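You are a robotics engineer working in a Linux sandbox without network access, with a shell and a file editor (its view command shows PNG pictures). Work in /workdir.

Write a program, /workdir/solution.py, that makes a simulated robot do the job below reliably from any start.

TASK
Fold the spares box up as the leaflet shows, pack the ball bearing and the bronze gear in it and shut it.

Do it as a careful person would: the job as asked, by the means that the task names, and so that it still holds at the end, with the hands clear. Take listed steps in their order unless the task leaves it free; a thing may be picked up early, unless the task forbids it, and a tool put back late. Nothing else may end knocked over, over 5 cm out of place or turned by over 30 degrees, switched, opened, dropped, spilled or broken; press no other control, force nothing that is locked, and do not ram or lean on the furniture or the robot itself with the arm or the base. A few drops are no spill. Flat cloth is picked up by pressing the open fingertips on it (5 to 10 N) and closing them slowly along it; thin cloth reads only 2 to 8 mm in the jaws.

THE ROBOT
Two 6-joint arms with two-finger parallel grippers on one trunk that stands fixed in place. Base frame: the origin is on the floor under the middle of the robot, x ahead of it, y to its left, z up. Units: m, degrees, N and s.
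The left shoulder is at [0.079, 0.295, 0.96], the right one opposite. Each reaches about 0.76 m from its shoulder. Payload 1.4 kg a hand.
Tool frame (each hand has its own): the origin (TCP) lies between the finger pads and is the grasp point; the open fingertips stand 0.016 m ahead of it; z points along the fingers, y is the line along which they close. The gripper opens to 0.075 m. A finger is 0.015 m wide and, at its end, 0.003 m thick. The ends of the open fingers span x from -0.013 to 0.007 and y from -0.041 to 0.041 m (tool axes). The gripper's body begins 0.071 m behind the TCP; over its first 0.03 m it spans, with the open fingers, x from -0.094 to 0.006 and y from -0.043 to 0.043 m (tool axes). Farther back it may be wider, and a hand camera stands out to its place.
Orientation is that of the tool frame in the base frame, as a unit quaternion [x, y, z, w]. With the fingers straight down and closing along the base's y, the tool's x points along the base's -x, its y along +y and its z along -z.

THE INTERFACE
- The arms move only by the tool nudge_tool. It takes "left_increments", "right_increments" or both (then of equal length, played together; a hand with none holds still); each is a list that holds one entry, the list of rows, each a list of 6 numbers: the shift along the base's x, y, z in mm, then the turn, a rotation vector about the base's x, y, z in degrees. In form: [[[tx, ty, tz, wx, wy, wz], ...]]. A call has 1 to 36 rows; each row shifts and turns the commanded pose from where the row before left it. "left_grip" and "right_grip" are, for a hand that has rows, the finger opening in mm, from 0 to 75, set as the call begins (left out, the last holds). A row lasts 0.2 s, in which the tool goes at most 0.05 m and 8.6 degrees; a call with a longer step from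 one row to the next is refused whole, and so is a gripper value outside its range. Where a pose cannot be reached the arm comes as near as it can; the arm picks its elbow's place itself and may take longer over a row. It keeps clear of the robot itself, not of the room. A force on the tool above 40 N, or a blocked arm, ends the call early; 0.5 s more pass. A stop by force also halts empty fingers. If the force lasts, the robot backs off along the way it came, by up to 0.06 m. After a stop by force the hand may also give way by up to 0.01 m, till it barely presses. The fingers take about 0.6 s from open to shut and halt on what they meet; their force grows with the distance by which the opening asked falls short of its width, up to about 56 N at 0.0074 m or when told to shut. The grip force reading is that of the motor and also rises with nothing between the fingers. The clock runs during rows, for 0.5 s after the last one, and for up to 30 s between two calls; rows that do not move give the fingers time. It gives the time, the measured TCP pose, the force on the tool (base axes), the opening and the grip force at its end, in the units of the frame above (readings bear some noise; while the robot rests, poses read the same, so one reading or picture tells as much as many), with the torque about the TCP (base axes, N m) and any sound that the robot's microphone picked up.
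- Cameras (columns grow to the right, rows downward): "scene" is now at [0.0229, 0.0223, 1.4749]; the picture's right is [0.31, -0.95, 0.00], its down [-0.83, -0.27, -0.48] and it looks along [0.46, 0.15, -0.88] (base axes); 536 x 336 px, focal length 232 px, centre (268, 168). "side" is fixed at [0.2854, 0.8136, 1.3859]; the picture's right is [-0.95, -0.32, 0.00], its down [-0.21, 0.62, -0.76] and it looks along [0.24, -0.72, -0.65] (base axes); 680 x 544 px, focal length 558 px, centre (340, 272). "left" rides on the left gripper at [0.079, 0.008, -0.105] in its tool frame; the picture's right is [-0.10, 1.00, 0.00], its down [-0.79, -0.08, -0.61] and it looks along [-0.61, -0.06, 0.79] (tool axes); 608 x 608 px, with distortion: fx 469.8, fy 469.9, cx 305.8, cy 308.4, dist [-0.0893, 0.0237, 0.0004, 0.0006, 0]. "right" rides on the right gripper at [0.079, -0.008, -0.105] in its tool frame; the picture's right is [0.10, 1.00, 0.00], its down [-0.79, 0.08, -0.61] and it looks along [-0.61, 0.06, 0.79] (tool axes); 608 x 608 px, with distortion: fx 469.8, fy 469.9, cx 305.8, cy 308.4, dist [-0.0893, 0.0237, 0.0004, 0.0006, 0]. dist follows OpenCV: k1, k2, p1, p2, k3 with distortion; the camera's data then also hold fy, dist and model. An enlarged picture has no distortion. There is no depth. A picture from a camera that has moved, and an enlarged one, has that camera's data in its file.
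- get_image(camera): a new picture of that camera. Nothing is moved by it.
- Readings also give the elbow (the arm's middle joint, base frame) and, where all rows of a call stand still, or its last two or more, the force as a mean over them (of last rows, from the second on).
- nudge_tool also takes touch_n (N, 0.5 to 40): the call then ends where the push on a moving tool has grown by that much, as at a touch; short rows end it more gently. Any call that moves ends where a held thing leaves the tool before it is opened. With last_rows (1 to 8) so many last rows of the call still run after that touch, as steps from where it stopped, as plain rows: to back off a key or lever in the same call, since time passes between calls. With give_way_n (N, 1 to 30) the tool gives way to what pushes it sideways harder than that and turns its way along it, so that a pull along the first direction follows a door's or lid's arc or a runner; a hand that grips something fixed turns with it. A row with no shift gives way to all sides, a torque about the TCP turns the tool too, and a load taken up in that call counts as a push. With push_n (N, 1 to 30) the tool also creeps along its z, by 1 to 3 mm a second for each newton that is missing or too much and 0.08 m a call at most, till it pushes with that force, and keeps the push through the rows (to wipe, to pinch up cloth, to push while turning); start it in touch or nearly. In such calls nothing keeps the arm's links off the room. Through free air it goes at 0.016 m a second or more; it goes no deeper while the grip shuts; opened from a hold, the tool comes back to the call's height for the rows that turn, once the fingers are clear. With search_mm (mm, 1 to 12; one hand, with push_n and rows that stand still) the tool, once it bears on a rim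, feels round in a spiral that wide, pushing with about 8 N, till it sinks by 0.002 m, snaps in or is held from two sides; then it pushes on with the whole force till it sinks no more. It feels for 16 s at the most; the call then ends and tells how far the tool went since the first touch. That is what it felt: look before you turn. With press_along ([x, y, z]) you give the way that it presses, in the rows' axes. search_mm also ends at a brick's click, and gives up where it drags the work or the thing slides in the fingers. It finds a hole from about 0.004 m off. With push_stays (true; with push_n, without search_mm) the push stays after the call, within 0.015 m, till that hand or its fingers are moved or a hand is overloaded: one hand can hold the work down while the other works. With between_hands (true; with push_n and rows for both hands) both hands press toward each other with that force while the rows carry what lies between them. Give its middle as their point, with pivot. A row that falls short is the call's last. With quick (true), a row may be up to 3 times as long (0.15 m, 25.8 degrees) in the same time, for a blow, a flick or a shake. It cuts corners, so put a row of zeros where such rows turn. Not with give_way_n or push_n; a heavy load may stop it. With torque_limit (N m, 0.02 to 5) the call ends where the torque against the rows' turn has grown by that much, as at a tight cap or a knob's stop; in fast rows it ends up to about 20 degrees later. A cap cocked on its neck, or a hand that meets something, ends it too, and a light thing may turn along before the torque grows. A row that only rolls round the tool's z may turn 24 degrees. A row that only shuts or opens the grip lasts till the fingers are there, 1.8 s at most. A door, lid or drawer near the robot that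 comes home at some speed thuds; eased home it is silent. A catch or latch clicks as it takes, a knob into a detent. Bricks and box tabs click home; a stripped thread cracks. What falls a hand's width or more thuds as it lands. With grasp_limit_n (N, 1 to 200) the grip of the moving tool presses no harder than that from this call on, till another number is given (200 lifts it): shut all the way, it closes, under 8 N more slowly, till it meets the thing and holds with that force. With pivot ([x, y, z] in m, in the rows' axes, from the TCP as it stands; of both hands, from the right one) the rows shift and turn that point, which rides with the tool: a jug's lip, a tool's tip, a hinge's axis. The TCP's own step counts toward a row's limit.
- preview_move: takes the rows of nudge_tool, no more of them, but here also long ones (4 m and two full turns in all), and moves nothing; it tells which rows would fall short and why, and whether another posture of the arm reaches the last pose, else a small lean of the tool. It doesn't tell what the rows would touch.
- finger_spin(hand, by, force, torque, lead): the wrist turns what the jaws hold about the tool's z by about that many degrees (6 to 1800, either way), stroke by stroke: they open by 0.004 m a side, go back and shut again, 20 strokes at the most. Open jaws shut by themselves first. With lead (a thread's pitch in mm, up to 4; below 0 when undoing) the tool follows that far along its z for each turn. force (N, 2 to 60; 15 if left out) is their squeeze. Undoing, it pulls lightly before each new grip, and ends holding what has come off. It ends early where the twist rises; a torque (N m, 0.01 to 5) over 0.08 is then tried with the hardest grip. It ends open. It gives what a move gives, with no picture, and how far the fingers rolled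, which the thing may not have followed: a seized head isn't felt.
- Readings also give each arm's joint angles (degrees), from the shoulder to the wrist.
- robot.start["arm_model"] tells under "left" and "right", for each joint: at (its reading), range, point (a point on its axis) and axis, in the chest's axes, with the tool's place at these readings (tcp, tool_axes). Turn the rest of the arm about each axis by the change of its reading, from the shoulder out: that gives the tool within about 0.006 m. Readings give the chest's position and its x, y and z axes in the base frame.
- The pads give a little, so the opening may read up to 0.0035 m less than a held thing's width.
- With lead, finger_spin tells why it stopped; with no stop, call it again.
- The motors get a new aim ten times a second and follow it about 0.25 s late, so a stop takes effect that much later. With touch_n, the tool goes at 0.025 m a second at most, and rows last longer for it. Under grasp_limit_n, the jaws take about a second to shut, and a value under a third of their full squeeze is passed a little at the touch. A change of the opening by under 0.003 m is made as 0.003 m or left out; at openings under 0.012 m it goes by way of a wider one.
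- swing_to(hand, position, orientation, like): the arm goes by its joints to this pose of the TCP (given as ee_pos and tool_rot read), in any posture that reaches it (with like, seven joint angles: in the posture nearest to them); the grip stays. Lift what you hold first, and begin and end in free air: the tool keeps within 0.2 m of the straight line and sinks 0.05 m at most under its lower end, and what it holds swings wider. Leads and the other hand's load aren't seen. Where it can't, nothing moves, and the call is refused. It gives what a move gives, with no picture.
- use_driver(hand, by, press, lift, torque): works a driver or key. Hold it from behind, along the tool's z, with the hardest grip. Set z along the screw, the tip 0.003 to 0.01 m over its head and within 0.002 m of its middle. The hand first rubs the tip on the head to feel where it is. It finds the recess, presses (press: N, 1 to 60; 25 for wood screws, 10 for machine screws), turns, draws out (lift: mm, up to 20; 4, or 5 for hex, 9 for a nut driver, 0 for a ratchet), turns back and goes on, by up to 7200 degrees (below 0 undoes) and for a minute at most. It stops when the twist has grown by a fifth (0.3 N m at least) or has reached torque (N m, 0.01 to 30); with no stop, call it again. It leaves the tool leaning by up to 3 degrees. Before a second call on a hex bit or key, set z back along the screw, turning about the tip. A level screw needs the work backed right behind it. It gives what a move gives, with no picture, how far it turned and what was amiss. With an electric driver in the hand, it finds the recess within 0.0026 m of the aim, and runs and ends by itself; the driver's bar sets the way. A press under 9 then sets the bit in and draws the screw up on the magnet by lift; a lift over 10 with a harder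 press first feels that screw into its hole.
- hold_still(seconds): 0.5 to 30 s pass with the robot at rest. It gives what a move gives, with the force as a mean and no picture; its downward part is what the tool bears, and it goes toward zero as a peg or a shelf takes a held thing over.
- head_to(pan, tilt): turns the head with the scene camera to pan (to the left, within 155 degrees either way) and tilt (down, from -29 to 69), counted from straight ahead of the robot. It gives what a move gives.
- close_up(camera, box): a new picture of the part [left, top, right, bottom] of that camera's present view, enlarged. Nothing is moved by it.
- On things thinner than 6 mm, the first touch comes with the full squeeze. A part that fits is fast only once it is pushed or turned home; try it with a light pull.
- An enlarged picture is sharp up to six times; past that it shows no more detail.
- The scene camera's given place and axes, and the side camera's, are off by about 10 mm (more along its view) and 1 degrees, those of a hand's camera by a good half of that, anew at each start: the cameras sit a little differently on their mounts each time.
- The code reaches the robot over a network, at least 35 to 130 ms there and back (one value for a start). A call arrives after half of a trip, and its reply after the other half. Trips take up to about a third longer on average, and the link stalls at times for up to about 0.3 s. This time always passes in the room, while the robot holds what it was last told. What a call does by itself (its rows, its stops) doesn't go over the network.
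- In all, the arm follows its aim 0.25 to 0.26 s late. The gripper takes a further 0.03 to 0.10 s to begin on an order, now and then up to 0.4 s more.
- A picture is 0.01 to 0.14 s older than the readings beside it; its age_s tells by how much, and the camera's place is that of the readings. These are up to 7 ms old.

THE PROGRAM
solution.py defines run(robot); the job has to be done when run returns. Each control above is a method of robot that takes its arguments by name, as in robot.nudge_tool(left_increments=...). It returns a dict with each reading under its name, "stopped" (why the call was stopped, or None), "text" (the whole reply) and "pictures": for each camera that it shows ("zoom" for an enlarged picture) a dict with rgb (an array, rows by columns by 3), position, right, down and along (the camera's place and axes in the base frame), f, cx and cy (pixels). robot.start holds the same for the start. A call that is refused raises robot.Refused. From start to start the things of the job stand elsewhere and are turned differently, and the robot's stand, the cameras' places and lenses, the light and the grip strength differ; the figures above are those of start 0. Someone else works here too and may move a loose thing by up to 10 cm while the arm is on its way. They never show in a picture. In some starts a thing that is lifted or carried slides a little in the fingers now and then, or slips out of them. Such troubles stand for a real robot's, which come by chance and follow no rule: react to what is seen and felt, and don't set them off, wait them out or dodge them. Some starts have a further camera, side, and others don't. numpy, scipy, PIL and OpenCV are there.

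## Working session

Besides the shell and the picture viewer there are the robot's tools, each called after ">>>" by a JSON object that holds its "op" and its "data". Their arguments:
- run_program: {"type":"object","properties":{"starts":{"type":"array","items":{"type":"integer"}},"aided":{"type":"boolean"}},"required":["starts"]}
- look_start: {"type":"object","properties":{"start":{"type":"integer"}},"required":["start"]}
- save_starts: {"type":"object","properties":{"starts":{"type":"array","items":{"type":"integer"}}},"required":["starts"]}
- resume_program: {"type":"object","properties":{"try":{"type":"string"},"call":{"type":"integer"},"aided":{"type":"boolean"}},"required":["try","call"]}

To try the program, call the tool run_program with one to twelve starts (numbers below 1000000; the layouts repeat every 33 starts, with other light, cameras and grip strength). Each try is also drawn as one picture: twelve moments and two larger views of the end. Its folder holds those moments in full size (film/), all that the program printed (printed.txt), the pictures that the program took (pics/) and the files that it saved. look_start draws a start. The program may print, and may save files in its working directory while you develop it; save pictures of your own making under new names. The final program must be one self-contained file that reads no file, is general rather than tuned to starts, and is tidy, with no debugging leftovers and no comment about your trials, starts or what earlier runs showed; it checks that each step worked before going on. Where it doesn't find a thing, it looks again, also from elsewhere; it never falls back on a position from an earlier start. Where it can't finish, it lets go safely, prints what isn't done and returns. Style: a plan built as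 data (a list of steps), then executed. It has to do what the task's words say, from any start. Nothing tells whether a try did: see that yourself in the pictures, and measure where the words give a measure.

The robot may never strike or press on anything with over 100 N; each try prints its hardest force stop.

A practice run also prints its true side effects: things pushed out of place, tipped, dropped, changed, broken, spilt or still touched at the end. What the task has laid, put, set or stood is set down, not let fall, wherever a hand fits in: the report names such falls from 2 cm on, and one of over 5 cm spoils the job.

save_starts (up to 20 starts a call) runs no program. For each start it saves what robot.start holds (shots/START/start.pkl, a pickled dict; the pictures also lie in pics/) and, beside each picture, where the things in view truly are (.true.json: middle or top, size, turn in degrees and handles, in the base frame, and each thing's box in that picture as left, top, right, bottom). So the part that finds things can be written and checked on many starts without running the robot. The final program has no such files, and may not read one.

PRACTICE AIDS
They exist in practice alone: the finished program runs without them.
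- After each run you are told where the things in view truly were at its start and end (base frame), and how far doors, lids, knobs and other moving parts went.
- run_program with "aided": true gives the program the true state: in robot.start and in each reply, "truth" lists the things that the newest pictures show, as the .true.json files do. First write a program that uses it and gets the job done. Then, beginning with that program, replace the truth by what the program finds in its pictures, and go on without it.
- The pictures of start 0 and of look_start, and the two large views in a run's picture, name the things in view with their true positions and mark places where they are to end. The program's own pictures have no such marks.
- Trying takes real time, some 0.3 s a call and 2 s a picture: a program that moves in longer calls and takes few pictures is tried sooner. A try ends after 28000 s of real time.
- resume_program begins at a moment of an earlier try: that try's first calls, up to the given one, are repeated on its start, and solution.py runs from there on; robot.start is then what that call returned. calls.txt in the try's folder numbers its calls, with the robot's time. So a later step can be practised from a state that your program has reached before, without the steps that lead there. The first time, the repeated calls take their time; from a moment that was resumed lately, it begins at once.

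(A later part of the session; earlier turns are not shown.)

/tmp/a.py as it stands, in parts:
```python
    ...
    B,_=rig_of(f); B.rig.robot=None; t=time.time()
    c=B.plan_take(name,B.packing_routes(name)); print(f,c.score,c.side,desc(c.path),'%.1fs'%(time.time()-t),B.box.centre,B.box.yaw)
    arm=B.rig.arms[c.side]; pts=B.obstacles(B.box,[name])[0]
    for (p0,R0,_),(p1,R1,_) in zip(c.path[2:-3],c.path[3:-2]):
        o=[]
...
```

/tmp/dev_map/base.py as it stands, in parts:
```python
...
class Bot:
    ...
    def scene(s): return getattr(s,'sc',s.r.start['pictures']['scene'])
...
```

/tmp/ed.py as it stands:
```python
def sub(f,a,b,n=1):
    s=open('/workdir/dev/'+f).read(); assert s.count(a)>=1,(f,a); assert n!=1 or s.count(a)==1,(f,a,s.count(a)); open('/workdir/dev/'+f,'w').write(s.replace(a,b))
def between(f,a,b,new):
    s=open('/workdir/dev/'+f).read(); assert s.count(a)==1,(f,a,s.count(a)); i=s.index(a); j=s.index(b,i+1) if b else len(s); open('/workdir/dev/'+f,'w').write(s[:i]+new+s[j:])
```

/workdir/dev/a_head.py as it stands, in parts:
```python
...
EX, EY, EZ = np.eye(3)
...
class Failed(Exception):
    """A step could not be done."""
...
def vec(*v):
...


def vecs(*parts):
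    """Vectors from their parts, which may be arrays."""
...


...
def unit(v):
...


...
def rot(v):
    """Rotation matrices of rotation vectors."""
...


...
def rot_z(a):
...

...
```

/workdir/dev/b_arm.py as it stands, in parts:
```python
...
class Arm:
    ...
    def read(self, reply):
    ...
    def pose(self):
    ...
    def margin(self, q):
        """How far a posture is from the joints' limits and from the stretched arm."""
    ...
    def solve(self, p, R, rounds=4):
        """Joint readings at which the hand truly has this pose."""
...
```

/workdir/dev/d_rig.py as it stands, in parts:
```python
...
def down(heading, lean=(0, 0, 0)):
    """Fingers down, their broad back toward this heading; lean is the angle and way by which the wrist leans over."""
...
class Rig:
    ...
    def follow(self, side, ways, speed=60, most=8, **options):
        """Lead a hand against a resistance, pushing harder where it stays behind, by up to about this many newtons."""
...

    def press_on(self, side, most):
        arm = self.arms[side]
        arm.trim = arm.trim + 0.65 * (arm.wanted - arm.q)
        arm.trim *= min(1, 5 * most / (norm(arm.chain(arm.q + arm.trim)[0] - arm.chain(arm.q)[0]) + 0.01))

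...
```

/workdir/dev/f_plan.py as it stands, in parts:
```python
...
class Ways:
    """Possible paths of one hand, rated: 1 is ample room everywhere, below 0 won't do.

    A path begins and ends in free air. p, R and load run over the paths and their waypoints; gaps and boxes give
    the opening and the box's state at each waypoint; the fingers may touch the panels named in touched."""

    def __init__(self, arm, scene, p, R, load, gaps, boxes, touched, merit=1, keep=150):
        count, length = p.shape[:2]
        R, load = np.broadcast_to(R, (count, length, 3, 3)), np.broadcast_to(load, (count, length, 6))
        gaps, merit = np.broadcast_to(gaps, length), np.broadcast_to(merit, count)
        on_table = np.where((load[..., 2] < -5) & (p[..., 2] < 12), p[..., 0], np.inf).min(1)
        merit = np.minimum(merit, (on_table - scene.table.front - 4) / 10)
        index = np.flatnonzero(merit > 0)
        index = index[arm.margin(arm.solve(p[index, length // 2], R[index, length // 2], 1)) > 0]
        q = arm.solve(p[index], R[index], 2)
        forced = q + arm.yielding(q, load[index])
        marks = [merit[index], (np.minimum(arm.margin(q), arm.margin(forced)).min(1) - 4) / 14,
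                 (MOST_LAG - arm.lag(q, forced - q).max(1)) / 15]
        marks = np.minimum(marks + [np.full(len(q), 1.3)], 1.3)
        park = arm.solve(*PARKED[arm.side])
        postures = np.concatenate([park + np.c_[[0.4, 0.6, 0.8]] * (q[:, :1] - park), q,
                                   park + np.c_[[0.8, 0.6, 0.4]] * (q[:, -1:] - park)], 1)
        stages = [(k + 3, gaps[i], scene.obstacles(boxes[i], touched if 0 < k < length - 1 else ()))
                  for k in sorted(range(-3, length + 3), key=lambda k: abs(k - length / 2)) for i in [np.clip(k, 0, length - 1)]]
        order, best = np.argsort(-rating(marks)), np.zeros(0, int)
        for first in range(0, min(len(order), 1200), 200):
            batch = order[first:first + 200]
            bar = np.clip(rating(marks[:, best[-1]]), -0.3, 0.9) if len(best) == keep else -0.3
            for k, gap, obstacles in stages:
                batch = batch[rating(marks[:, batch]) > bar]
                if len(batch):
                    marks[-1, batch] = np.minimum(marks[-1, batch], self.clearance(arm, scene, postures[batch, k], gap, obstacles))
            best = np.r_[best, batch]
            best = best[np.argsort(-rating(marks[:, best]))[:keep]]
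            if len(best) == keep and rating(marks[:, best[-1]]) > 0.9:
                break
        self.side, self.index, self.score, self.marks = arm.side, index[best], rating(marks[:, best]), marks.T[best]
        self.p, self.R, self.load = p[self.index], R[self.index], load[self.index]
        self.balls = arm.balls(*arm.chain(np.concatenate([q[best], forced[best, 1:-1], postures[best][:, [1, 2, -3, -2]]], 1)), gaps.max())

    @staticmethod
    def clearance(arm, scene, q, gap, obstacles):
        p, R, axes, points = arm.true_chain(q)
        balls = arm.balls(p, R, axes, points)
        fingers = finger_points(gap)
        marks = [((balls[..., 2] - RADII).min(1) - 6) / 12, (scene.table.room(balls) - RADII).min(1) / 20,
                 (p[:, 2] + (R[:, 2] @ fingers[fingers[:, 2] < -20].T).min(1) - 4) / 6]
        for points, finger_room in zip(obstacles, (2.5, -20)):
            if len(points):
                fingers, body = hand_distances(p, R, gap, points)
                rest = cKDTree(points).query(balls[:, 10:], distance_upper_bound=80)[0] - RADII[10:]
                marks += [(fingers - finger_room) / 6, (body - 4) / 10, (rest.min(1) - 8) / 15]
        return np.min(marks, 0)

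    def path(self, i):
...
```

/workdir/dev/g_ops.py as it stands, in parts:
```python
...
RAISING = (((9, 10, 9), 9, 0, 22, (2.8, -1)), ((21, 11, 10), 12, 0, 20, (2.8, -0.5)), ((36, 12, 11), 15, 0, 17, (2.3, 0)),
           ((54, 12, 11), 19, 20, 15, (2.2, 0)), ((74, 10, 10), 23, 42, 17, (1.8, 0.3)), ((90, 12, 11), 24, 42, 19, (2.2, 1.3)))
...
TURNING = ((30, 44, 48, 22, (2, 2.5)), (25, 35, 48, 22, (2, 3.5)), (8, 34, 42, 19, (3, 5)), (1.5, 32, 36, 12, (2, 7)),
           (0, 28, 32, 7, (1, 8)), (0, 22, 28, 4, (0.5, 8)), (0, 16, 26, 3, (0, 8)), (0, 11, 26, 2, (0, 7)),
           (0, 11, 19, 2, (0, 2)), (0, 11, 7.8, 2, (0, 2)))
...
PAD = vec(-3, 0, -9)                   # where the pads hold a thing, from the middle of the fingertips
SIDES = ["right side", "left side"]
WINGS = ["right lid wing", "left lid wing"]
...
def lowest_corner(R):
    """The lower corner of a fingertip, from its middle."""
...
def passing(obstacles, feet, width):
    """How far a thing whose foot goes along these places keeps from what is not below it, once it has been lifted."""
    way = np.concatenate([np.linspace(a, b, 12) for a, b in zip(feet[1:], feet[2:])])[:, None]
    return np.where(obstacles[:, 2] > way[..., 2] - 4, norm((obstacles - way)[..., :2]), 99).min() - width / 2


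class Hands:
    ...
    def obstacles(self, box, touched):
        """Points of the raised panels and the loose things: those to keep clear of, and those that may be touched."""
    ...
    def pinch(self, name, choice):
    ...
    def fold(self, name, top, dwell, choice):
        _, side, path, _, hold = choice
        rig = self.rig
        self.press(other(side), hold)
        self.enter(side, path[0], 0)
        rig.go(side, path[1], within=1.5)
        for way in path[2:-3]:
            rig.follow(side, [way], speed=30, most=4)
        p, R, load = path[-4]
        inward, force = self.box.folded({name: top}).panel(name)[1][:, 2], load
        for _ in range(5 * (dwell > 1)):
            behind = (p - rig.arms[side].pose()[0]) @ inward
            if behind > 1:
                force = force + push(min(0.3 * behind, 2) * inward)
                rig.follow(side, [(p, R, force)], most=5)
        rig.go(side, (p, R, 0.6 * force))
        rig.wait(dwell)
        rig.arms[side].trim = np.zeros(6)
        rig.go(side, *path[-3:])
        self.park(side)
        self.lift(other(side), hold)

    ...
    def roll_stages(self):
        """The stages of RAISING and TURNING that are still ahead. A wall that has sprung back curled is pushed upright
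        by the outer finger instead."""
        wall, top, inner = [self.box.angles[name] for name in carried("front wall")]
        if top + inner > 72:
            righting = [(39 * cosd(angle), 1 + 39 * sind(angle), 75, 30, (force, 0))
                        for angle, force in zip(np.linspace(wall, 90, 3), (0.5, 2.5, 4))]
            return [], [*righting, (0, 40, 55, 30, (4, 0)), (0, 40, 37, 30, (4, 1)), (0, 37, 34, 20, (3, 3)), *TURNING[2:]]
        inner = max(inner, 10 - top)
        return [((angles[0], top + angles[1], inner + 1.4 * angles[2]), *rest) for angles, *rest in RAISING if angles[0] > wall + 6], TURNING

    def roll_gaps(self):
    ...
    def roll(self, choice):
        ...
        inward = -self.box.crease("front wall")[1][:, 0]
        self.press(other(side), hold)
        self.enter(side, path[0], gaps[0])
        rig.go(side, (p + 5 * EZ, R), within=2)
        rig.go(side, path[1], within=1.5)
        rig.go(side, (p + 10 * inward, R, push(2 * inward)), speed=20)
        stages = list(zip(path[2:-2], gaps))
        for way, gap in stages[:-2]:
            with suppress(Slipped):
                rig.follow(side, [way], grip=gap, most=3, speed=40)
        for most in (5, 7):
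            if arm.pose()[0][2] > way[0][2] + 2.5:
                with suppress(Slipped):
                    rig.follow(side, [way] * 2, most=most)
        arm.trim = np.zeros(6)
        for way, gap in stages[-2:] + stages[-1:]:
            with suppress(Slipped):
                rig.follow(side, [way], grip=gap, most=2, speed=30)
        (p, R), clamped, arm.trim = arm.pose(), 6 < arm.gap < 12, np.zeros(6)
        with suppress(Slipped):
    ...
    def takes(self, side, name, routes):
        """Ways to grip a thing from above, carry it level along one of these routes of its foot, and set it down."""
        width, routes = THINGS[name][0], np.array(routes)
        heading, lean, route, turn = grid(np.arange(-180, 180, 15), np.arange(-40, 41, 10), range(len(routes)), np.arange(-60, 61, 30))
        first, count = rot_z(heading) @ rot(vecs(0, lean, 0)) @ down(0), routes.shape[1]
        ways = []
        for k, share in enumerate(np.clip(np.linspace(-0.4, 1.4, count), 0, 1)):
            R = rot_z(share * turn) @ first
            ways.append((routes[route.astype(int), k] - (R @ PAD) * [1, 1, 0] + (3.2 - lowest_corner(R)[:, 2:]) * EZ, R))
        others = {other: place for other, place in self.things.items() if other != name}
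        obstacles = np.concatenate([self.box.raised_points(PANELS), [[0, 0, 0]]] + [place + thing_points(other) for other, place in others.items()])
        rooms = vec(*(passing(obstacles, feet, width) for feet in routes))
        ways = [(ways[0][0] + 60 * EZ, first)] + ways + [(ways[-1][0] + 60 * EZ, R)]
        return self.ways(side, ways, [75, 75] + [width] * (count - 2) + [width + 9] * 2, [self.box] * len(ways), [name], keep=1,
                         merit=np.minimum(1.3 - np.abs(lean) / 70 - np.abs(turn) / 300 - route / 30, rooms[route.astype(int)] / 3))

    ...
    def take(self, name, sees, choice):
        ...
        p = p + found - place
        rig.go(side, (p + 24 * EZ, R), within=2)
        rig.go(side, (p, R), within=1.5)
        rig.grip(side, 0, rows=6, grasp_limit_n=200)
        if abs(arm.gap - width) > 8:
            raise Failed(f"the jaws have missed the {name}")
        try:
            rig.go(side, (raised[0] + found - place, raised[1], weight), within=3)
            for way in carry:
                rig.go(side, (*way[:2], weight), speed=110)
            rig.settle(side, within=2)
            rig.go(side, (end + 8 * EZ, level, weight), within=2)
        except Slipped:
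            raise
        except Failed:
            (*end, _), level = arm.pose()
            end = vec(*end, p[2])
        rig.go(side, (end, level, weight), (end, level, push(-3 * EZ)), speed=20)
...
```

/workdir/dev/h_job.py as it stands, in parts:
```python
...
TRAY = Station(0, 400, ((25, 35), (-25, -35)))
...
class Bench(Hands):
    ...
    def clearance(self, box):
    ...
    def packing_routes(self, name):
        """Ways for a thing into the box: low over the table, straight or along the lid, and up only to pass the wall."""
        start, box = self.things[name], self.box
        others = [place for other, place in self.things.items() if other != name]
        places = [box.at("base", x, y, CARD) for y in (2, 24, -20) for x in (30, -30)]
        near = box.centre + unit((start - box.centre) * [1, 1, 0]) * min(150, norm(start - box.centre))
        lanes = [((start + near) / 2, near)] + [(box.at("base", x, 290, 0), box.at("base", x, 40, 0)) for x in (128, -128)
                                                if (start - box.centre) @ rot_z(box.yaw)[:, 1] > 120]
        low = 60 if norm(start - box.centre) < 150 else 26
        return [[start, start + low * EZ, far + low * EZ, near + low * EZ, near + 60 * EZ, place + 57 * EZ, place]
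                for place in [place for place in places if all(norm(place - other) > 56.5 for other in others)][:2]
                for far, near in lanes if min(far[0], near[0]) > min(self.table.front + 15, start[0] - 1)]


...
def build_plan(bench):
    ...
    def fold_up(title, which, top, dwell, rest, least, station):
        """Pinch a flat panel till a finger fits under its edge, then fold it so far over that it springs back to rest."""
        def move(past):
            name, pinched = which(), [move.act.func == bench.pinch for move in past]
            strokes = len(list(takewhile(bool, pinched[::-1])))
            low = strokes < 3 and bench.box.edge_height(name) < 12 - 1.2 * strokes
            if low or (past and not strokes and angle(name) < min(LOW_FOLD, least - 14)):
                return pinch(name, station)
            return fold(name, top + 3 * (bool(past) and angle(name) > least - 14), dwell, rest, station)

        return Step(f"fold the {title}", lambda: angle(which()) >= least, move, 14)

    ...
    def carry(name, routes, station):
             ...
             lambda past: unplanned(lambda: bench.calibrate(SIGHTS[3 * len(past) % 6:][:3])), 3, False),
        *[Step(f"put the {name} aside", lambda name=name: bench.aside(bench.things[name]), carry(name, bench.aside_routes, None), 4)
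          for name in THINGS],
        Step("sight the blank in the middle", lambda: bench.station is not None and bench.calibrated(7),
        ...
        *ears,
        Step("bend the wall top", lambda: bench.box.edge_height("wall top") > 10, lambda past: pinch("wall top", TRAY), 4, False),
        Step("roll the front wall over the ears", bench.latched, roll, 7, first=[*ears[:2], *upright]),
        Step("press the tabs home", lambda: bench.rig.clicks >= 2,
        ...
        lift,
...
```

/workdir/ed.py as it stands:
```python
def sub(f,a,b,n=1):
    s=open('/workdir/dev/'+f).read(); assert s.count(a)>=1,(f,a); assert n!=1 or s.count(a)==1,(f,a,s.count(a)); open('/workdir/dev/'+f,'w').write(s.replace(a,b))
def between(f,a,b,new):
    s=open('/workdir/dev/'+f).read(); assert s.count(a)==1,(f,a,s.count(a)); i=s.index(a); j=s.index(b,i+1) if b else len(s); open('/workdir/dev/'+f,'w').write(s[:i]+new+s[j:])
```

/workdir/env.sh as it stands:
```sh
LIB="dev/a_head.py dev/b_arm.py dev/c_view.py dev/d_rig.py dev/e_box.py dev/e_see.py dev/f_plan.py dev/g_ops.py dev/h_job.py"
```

```bash
cd /workdir; for s in 78 35 40; do echo "--- $s"; grep -E "^     f[01]|> roll|STOPPED|heard" runs/095_start$s/log.txt | tac | sed -n '/click/,/> roll/p' | tac | sed 's/ BW.*//; s/  */ /g' | cut -c1-150; done
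```

```text
--- 78
 665 1374 w1673 > roll 1.02 L hd 23 lean 9 az 73 | hd -76 lean 24 az -60
 f0672 s L p[ -7.1 -118.4 74.1] e[-0.7 1.7 0.2] r[0. 0. 0.] F[-1. -1. -0.] g41.6 s0 FW 52 TOP 55 IW 2
 f0674 s L p[ -6.8 -119.3 69. ] e[-0.4 0.8 0.1] r[0. 0. 0.] F[-0. -0. -2.] g41.6 s0 FW 52 TOP 55 IW 2
 f0677 f L p[ -9.1 -75.7 55.6] e[-2.6 10.7 4.7] r[2. 1. 0.] F[ 0. 2. -3.] g41.6 s0 FW 75 TOP 79 IW 4
 f0679 f L p[ -9.5 -65.2 45. ] e[-2.9 6.7 1.5] r[ 1. 0. -0.] F[ 1. 3. -4.] g41.6 s0 FW 84 TOP 87 IW 5
 f0681 f L p[-10.1 -72.6 47.6] e[-0.1 5.7 -3.5] r[ 1. 0. -0.] F[-1. -2. 2.] g41.6 s0 FW 75 TOP 88 IW 6
 f0683 f L p[-10.5 -67.1 41. ] e[-0.5 -0.3 -2.3] r[-0. 0. -0.] F[ 0. -1. -5.] g37.7 s1 FW 82 TOP 95 IW 7
 f0685 f L p[-10.2 -67.4 40.2] e[-0.2 -5.1 2.8] r[-1. -0. 0.] F[ 1. 0. -10.] g34.9 s0 FW 83 TOP 94 IW 12
 f0687 f L p[-10.4 -67.3 39.4] e[-0.4 -5.2 9.4] r[-0. -1. -0.] F[ 2. 1. -15.] g32.6 s5 FW 84 TOP 92 IW 18
 f0689 f L p[-10.1 -67.8 38.1] e[-0.1 -3.8 15.1] r[-0. -1. -0.] F[ 3. 2. -22.] g30.2 s14 FW 84 TOP 84 IW 33
 f0691 f L p[ -9.2 -66.4 3. ] e[ 0.8 -1.3 -13.7] r[-2. 1. -0.] F[ 1. -0. -12.] g26.3 s1 FW 89 TOP 98 IW 59
 f0693 f L p[ -9.1 -66.7 3.3] e[ 0.9 -1.7 -8.2] r[-1. 1. -0.] F[ 1. -1. -8.] g26.3 s1 FW 89 TOP 98 IW 59
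 ## STOPPED stopped in row 4 (left hand): the held thing left the tool; the commanded pose is now the measured one
 f0696 f L p[-10.2 -71. 4.6] e[0. 0. 0.] r F[ 0. 0. -1.] g19.3 s0 FW 90 TOP 70 IW 108
 f0698 f L p[-11.2 -74.8 5.2] e[-1.2 -0.7 -5.9] r[-0. 0. 0.] F[-0. 0. 2.] g8.8 s25 FW 90 TOP 72 IW 108
 f0700 f L p[-10.9 -75.1 5.5] e[-0.9 -1. -5.7] r[-1. 0. 0.] F[-0. 0. 2.] g8.8 s25 FW 90 TOP 72 IW 108
 f0710 s L p[-10.6 -73.7 54.8] e[-0.6 -1.1 -0.2] r[-0. 0. 0.] F[-1. -1. 2.] g0.0 s44 FW 90 TOP 77 IW 102
 ## heard: click, click
--- 35
 733 1453 w1867 > roll 1.18 L hd 0 lean 7 az 90 | hd -58 lean 24 az -90
 f0740 s L p[ 0.2 -120.6 72.7] e[ 0.1 -0.3 -0.3] r[0. 0. 0.] F[ 0. 2. -6.] g42.1 s0 FW 52 TOP 54 IW 8
 f0742 s L p[ 0.4 -120.4 67.8] e[ 0.3 -0.1 -0.2] r[-0. -0. -0.] F[ 0. 2. -7.] g42.1 s0 FW 52 TOP 54 IW 8
 f0745 f L p[ -2.9 -81.2 54.8] e[-2.7 6.4 4.1] r[ 1. 1. -0.] F[-0. 2. -3.] g42.1 s0 FW 68 TOP 78 IW 12
 f0747 f L p[ -2.7 -68.5 45.5] e[-2.5 4.7 1.4] r[1. 0. 0.] F[ 0. 3. -3.] g42.1 s0 FW 79 TOP 82 IW 12
 f0749 f L p[ 0.8 -71.5 48.7] e[ 0.8 6.8 -2.5] r[ 1. 0. -0.] F[ 1. -1. 3.] g42.1 s0 FW 77 TOP 81 IW 12
 f0751 f L p[ 1.2 -67.4 40.8] e[ 1.2 -0.6 -2.4] r[ 0. -1. -0.] F[ 1. 0. -7.] g38.2 s1 FW 82 TOP 88 IW 15
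 f0753 f L p[ 1. -66.9 37. ] e[ 1. -4.5 -0.4] r[-0. -1. -0.] F[ 1. 0. -10.] g35.3 s0 FW 84 TOP 92 IW 19
 f0755 f L p[ 0.9 -66.7 36. ] e[ 0.9 -4.6 6. ] r[-0. -0. 0.] F[ 0. 0. -12.] g33.3 s5 FW 84 TOP 88 IW 27
 f0757 f L p[ 0.8 -68.3 33.4] e[ 0.8 -4.2 10.4] r[-1. -1. 0.] F[ -0. 1. -17.] g29.9 s8 FW 87 TOP 88 IW 45
 f0759 f L p[ 1.3 -67.4 2.6] e[ 1.3 -2.4 -14.1] r[-2. -0. 0.] F[ 0. -0. -10.] g25.6 s1 FW 89 TOP 97 IW 61
 f0761 f L p[ 1.3 -67.3 3.1] e[ 1.3 -2.3 -8.4] r[-1. 0. 0.] F[ 0. -1. -7.] g25.6 s1 FW 89 TOP 97 IW 61
 ## STOPPED stopped in row 4 (left hand): the held thing left the tool; the commanded pose is now the measured one
 f0764 f L p[ 1.4 -74.4 4.3] e[0. 0. 0.] r F[ 0. -0. -1.] g19.3 s0 FW 90 TOP 70 IW 109
 f0766 f L p[ 0.6 -75.4 5.2] e[ 0.6 -1.3 -5.9] r[-1. 0. -0.] F[-0. 0. 2.] g8.8 s23 FW 90 TOP 70 IW 110
 f0768 f L p[ 0.5 -75.5 5.5] e[ 0.5 -1.4 -5.6] r[-1. 0. -0.] F[-0. 0. 4.] g8.8 s23 FW 90 TOP 70 IW 110
 f0777 s L p[ -0.5 -72.2 53.8] e[-0.5 0.8 -0.7] r[0. 0. 0.] F[ 1. 1. -7.] g0.0 s40 FW 90 TOP 76 IW 103
 ## heard: click, click
--- 40
 631 1401 w1729 > roll 1.11 L hd 22 lean 13 az 85 | hd -60 lean 24 az -60
 f0638 s L p[ 0.3 -84. 56.8] e[0.3 0.5 0.5] r[ 0. -0. -0.] F[ 1. 3. -6.] g74.6 s0 FW 51 TOP 51 IW 64
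 f0640 s L p[ -0.6 -83.2 51.8] e[-0.6 1.2 0.5] r[ 0. 0. -0.] F[ 0. 2. -4.] g74.6 s0 FW 51 TOP 51 IW 64
 f0643 f L p[ -0.6 -67.5 51.8] e[-0.6 1. 0.5] r[ 0. -0. -0.] F[ 1. 2. -4.] g74.6 s0 FW 55 TOP 51 IW 64
 f0645 f L p[ -0.6 -54.8 56.9] e[-0.6 2.8 0. ] r[0. 0. 0.] F[ 1. 3. -2.] g74.9 s1 FW 74 TOP 50 IW 62
 f0647 f L p[ -0.8 -44.3 58.5] e[-0.8 1.2 -0.3] r[ 0. 0. -0.] F[ 1. 4. -2.] g74.9 s1 FW 90 TOP 49 IW 62
 f0649 f L p[ -0.4 -52. 54.5] e[-0.4 2.2 0.8] r[-0. -0. 0.] F[-1. 2. 4.] g55.1 s1 FW 91 TOP 49 IW 62
 f0651 f L p[ -0.6 -60.1 51.6] e[-0.6 1.9 2.4] r[ 1. 0. -0.] F[-1. 1. 2.] g37.2 s1 FW 91 TOP 49 IW 62
 f0653 f L p[ -1.1 -62.8 39.3] e[-1.1 -0.8 -3.6] r[ 0. 1. -0.] F[ 1. 2. -4.] g34.3 s1 FW 85 TOP 51 IW 63
 f0655 f L p[ -2.7 -63.2 27.9] e[-2.7 -0.9 -9.4] r[-1. 1. -0.] F[ 1. -1. -4.] g34.3 s0 FW 85 TOP 56 IW 76
 f0657 f L p[ -1.9 -64.7 24.6] e[-1.9 -2.6 -5.3] r[-1. 0. -0.] F[ 1. -1. -4.] g31.5 s0 FW 86 TOP 59 IW 82
 f0659 f L p[ -1.6 -65.9 21.3] e[-1.6 -1.8 -1.7] r[-0. 1. 0.] F[ 1. -1. -3.] g27.6 s0 FW 87 TOP 64 IW 85
 f0661 f L p[ -1.1 -68. 15.1] e[-1.1 -2.9 -1.6] r[-1. -0. -0.] F[ 1. -1. -5.] g27.6 s1 FW 88 TOP 69 IW 88
 f0663 f L p[ -0. -65.6 10.4] e[-0. -0.6 -1.1] r[-1. -0. -0.] F[ 1. -1. -5.] g27.6 s1 FW 88 TOP 69 IW 88
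 f0665 f L p[ -1.1 -67.6 9.3] e[-1.1 0.9 -2. ] r[-0. 0. 0.] F[-0. 0. -1.] g18.7 s1 FW 89 TOP 72 IW 95
 f0667 f L p[ -0.8 -71.8 9.2] e[-0.8 2.3 -1.9] r[0. 0. 0.] F[-1. -0. -1.] g9.1 s19 FW 90 TOP 70 IW 110
 f0669 f L p[ -0.7 -72. 9.2] e[-0.7 2.1 -1.9] r[0. 1. 0.] F[-1. -1. 2.] g9.1 s19 FW 90 TOP 70 IW 110
 f0676 s L p[ 0.2 -69.5 55.2] e[ 0.2 -0.1 0.2] r[0. 0. 0.] F[ 1. 0. -3.] g0.0 s40 FW 90 TOP 74 IW 105
 ## heard: click, click
```

```bash
cd /workdir; python3 - <<'E'
exec(open('/workdir/ed.py').read())
sub('g_ops.py','''        if top + inner > 72:''','''        if (curl := top + inner) > 78:''')
sub('g_ops.py','*TURNING[2:]]','*TURNING[3:]]')
sub('g_ops.py','''        inner = max(inner, 10 - top)
        return [((angles[0], top + angles[1], inner + 1.4 * angles[2]), *rest) for angles, *rest in RAISING if angles[0] > wall + 6], TURNING
''','''        top, inner = vec(top, max(inner, 10 - top)) * 45 / max(curl, 45)
        return [((angles[0], top + angles[1], inner + 1.4 * angles[2]), *rest)
                for angles, *rest in (RAISING[:-1] if curl > 35 else RAISING) if angles[0] > wall + 6], TURNING
''')
sub('g_ops.py','''            with suppress(Slipped):
                rig.follow(side, [way], grip=gap, most=3, speed=40)
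''','''            with suppress(Slipped):
                if rig.insist(side, way, -EZ, grip=gap, most=3, speed=40) > 25:
                    raise Failed("the inner wall does not go down")
''')
sub('d_rig.py','''    def press_on(self, side, most):''','''    def insist(self, side, way, along, **options):
        """Follow to a waypoint, and again while the hand stays behind along this direction. Tells by how much it does."""
        for _ in range(3):
            self.follow(side, [way], **options)
            if (behind := (way[0] - self.arms[side].pose()[0]) @ along) < 4.5:
                break
        return behind

    def press_on(self, side, most):''')
sub('g_ops.py','''        for way in path[2:-3]:
            rig.follow(side, [way], speed=30, most=4)
''','''        for last, way in zip(path[1:], path[2:-3]):
            rig.insist(side, way, unit(way[0] - last[0]), speed=30, most=4)
''')
# packing
sub('g_ops.py','''        first, count = rot_z(heading) @ rot(vecs(0, lean, 0)) @ down(0), routes.shape[1]
        ways = []
        for k, share in enumerate(np.clip(np.linspace(-0.4, 1.4, count), 0, 1)):
            R = rot_z(share * turn) @ first
            ways.append((routes[route.astype(int), k] - (R @ PAD) * [1, 1, 0] + (3.2 - lowest_corner(R)[:, 2:]) * EZ, R))
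''','''        first, last = rot_z(heading) @ rot(vecs(0, lean, 0)) @ down(0), routes.shape[1] - 1
        stops, ways = np.r_[0, np.linspace(1, last - 1, LEG_PARTS * (last - 2) + 1), last], []
        for stop, feet in zip(stops, interp1d(range(last + 1), routes.swapaxes(0, 1), axis=0)(stops)):
            R = rot_z(np.clip(1.8 * stop / last - 0.4, 0, 1) * turn) @ first
            ways.append((feet[route.astype(int)] - (R @ PAD) * [1, 1, 0] + (3.2 - lowest_corner(R)[:, 2:]) * EZ, R))
''')
sub('g_ops.py','''        rooms = vec(*(passing(obstacles, feet, width) for feet in routes))
''','''        rooms = vec(*(min(passing(obstacles, feet[:4], width) / 12, passing(obstacles, feet, width) / 3) for feet in routes))
''')
sub('g_ops.py','''[75, 75] + [width] * (count - 2) + [width + 9] * 2, [self.box] * len(ways), [name], keep=1,
                         merit=np.minimum(1.3 - np.abs(lean) / 70 - np.abs(turn) / 300 - route / 30, rooms[route.astype(int)] / 3))''','''[75, 75] + [width] * (len(stops) - 2) + [width + 9] * 2, [self.box] * len(ways), [name], keep=1, spare=7,
                         merit=np.minimum(1.3 - np.abs(lean) / 70 - np.abs(turn) / 300 - route / 60, rooms[route.astype(int)]))''')
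sub('g_ops.py','''            for way in carry:
''','''            for way in carry[LEG_PARTS - 1::LEG_PARTS]:
''')
sub('g_ops.py','''SIDES = [''','''LEG_PARTS = 7                          # places at which each straight leg of a carried thing's way is checked
SIDES = [''')
sub('h_job.py','for x in (128, -128)\n','for x in (150, -150, 128, -128)\n')
sub('f_plan.py','''    the opening and the box's state at each waypoint; the fingers may touch the panels named in touched."""

    def __init__(self, arm, scene, p, R, load, gaps, boxes, touched, merit=1, keep=150):''','''    the opening and the box's state at each waypoint; the fingers may touch the panels named in touched; the rest
    of the arm keeps farther off by spare."""

    def __init__(self, arm, scene, p, R, load, gaps, boxes, touched, merit=1, keep=150, spare=0):''')
sub('f_plan.py','''        index = index[arm.margin(arm.solve(p[index, length // 2], R[index, length // 2], 1)) > 0]
''','''        for k in (length // 2, 1):
            index = index[arm.margin(arm.solve(p[index, k], R[index, k], 1)) > 0]
''')
sub('f_plan.py','''        postures = np.concatenate([park + np.c_[[0.4, 0.6, 0.8]] * (q[:, :1] - park), q,
                                   park + np.c_[[0.8, 0.6, 0.4]] * (q[:, -1:] - park)], 1)
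        stages = [(k + 3, gaps[i], scene.obstacles(boxes[i], touched if 0 < k < length - 1 else ()))
                  for k in sorted(range(-3, length + 3), key=lambda k: abs(k - length / 2)) for i in [np.clip(k, 0, length - 1)]]''','''        postures = np.concatenate([park + TRAVEL * (q[:, :1] - park), q, park + TRAVEL[::-1] * (q[:, -1:] - park)], 1)
        stages = [(k + len(TRAVEL), gaps[i], scene.obstacles(boxes[i], touched if 0 < k < length - 1 else ()))
                  for k in sorted(range(-len(TRAVEL), length + len(TRAVEL)), key=lambda k: abs(k - length / 2))
                  for i in [np.clip(k, 0, length - 1)]]''')
sub('f_plan.py','self.clearance(arm, scene, postures[batch, k], gap, obstacles))','self.clearance(arm, scene, postures[batch, k], gap, obstacles, spare))')
sub('f_plan.py','postures[best][:, [1, 2, -3, -2]]]','postures[best][:, [2, 4, -5, -3]]]')
sub('f_plan.py','def clearance(arm, scene, q, gap, obstacles):','def clearance(arm, scene, q, gap, obstacles, spare):')
sub('f_plan.py','(body - 4) / 10, (rest.min(1) - 8) / 15]','(body - 4 - spare) / 10, (rest.min(1) - 8 - spare) / 15]')
sub('f_plan.py','''HOLDS = ''','''TRAVEL = np.c_[[0.3, 0.45, 0.6, 0.73, 0.86]]      # shares of the way from the parked posture at which the room is checked
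HOLDS = ''')
sub('h_job.py','lambda past: pinch("wall top", TRAY), 4, False)','lambda past: pinch("wall top", TRAY), 3, False)')
sub('h_job.py','>= least, move, 14)','>= least, move, 20)')
sub('h_job.py','bench.latched, roll, 7,','bench.latched, roll, 9,')
E
sed -n 1,30p dev/a_head.py
```

```text
from collections import namedtuple
from contextlib import suppress
from functools import cached_property, partial
from itertools import islice, product, takewhile

import numpy as np
import cv2
from scipy import ndimage
from scipy.optimize import least_squares
from scipy.spatial import ConvexHull, cKDTree
from scipy.spatial.transform import Rotation

# Lengths are in mm and angles in degrees. The world frame is the base frame with z = 0 on the table.
TABLE = 740.0
EX, EY, EZ = np.eye(3)
HANDS = ("left", "right")


class Failed(Exception):
    """A step could not be done."""


class Slipped(Failed):
    """What the jaws held has left them."""


def vec(*v):
    return np.array(v, float)
```

```bash
cd /workdir; python3 - <<'E'
exec(open('/workdir/ed.py').read())
sub('a_head.py','from scipy.optimize','from scipy.interpolate import interp1d\nfrom scipy.optimize')
sub('g_ops.py','np.linspace(a, b, 12) for a, b','np.linspace(a, b, 24) for a, b')
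E
sed -i 's/for (p0,R0,_),(p1,R1,_) in zip(c.path\[2:-3\],c.path\[3:-2\]):/for (p0,R0,_),(p1,R1,_) in (zip(c.path[2:-3:7],c.path[9:-2:7]) if c.side else ()):/; s/c.side,desc(c.path),/c.side,c.side and desc(c.path),/; s/arm=B.rig.arms\[c.side\]/arm=B.rig.arms[c.side or "left"]/' /tmp/a.py; OMP_NUM_THREADS=1 python3 /tmp/a.py;  (for n in 12 5; do timeout 400 python3 fake.py $n > /tmp/fake$n.txt 2>&1 & done; wait); tail -n 30 /tmp/fake{12,5}.txt | cut -c1-260
```

```text
095_start51/k0861 0.09163665943312471 right hd  60 lean 20 az-120 1.1s [413.2 -30.6   0. ] 167.10000000000002
   [-35. 402.  31.] f12 b58 r150 t72 | f12 b49 r133 t72 | f12 b46 r116 t72 | f10 b45 r103 t72 | f12 b46 r93 t72 | f12 b48 r90 t68 | f12 b52 r92 t69
   [-150.  290.   31.] f12 b52 r92 t69 | f12 b30 r79 t52 | f12 b17 r57 t51 | f12 b18 r40 t51 | f12 b23 r24 t48 | f12 b44 r25 t46 | f12 b39 r36 t46
   [-150.   40.   31.] f12 b39 r36 t46 | f12 b45 r44 t46 | f12 b52 r51 t46 | f12 b58 r59 t46 | f12 b65 r67 t46 | f12 b71 r75 t72 | f12 b69 r83 t72
   [-150.   40.   65.] f12 b69 r83 t72 | f12 b74 r65 t72 | f12 b74 r51 t69 | f12 b70 r47 t72 | f12 b67 r53 t72 | f12 b66 r67 t72 | f12 b65 r83 t72
095_start35/k1086 -9 None None 0.5s [455.4  64.    0. ] 164.49999999999997
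095_start40/k1103 0.05503707023148477 right hd -45 lean 40 az 135 1.9s [418.8  34.3   0. ] 192.39999999999995
   [141. 399.  33.] f12 b105 r137 t72 | f12 b93 r119 t72 | f12 b81 r103 t72 | f12 b70 r88 t72 | f12 b58 r76 t72 | f12 b47 r67 t69 | f12 b35 r64 t54
   [126. 293.  33.] f12 b35 r64 t54 | f12 b19 r70 t32 | f8 b13 r89 t29 | f12 b32 r106 t29 | f12 b38 r119 t26 | f12 b38 r115 t25 | f12 b38 r112 t24
   [126.  43.  33.] f12 b38 r112 t24 | f12 b41 r117 t24 | f12 b43 r123 t24 | f12 b44 r127 t24 | f12 b47 r130 t69 | f12 b49 r133 t70 | f12 b51 r135 t72
   [126.  43.  67.] f12 b51 r135 t72 | f12 b51 r113 t65 | f12 b51 r94 t66 | f12 b50 r78 t72 | f12 b50 r69 t72 | f12 b50 r67 t72 | f12 b50 r71 t72
095_start78/k1061 0.6270266939294108 right hd  30 lean 40 az-150 1.3s [474.4 104.    0. ] 192.7
   [241. 470.  33.] f12 b129 r192 t72 | f12 b114 r182 t72 | f12 b98 r174 t72 | f12 b83 r166 t72 | f12 b71 r165 t72 | f12 b69 r169 t72 | f12 b54 r141 t71
   [147. 289.  33.] f12 b54 r141 t71 | f12 b46 r125 t53 | f12 b38 r125 t51 | f12 b42 r126 t51 | f12 b41 r133 t48 | f12 b53 r146 t46 | f12 b66 r161 t46
   [147.  39.  33.] f12 b66 r161 t46 | f12 b67 r164 t46 | f12 b71 r167 t46 | f12 b72 r170 t46 | f12 b76 r174 t72 | f12 b77 r177 t72 | f12 b80 r180 t72
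   [147.  39.  67.] f12 b80 r180 t72 | f12 b68 r164 t72 | f12 b57 r145 t68 | f12 b48 r123 t72 | f12 b49 r104 t72 | f12 b50 r83 t72 | f12 b50 r65 t72
==> /tmp/fake12.txt <==
START 12 [424.7 -10.3   0. ] -168 {'ball bearing': array([ 323., -324.,    0.]), 'bronze gear': array([ 415., -341.,    0.])}
take_ball_be:1.33R take_bronze_:1.33R 
 [place 0.87 (415 70 192) 2s] slide:1.28L pinch_RS:0.89L pinch_RS:0.89L fold_RS_150_:0.87R 
 [place 1.17 (400 35 205) 0s] slide:1.28L pinch_LS:1.17L pinch_LS:1.17L fold_LS_154_:0.87L fold_ear:0.96L fold_ear:0.80L 
 [place 0.89 (400 -35 155) 1s] slide:1.28L fold_ear:0.89R 
 [place 1.08 (400 35 205) 2s] slide:1.28L fold_ear:1.08R pinch_TOP:0.78L pinch_TOP:0.78L fold_RS_97_1:1.02R <string>:42: RuntimeWarning: invalid value encountered in divide
fold_LS_97_1:0.90L roll:1.02L 
 [place 1.08 (482 140 155) 0s] slide:1.28L pinch_RW:1.08R pinch_RW:1.08R fold_RW_160_:1.02L pinch_LW:1.17R pinch_LW:1.17R fold_LW_160_:0.87R pinch_FLAP:0.94L pinch_FLAP:0.94L pinch_FLAP:0.94L fold_FLAP_11:1.18R 
 [place 1.00 (475 35 192) 29s] slide:1.25L lift_lid:1.00R 
 [place 0.77 (505 35 192) 35s] slide:1.21L take_ball_be:0.77R 
 [place 0.68 (445 35 218) 32s] slide:1.21L 
 [place 0.58 (475 105 192) 28s] slide:1.21L 
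 [place 0.77 (505 35 192) 28s] slide:1.21L take_bronze_:0.43R shut:1.01R 
sim 1474 s, calls 608, cpu 195

==> /tmp/fake5.txt <==
START 5 [457.7 323.2   0. ] 24 {'ball bearing': array([619., -11.,   0.]), 'bronze gear': array([ 511., -240.,    0.])}
take_ball_be:0.70R take_bronze_:1.23R 
 [place 0.91 (415 35 24) 1s] slide:1.28L pinch_LS:0.94L pinch_LS:0.94L fold_LS_150_:0.91R 
 [place 1.17 (400 35 25) 0s] slide:1.28L pinch_RS:1.17L pinch_RS:1.17L fold_RS_154_:1.02L fold_ear:1.08R fold_ear:0.81R 
 [place 1.08 (400 -35 -25) 2s] slide:1.28L fold_ear:1.08L 
 [place 0.89 (400 35 25) 1s] slide:1.28L fold_ear:0.89L pinch_TOP:0.78R pinch_TOP:0.78R fold_RS_97_1:1.18L <string>:42: RuntimeWarning: invalid value encountered in divide
fold_LS_97_1:0.87R 
 [place 1.09 (400 -35 -25) 1s] slide:1.28L roll:1.09R 
 [place 1.17 (482 -140 25) 0s] slide:1.28R pinch_RW:1.17L pinch_RW:1.17L fold_RW_160_:1.02L pinch_LW:1.08L pinch_LW:1.08L fold_LW_160_:0.86R pinch_FLAP:0.94R pinch_FLAP:0.94R pinch_FLAP:0.94R fold_FLAP_11:1.02L 
 [place 1.00 (445 -35 -12) 8s] slide:1.28R lift_lid:1.00L take_ball_be:1.31R take_bronze_:1.08R shut:1.17L 
sim 1422 s, calls 581, cpu 41
```

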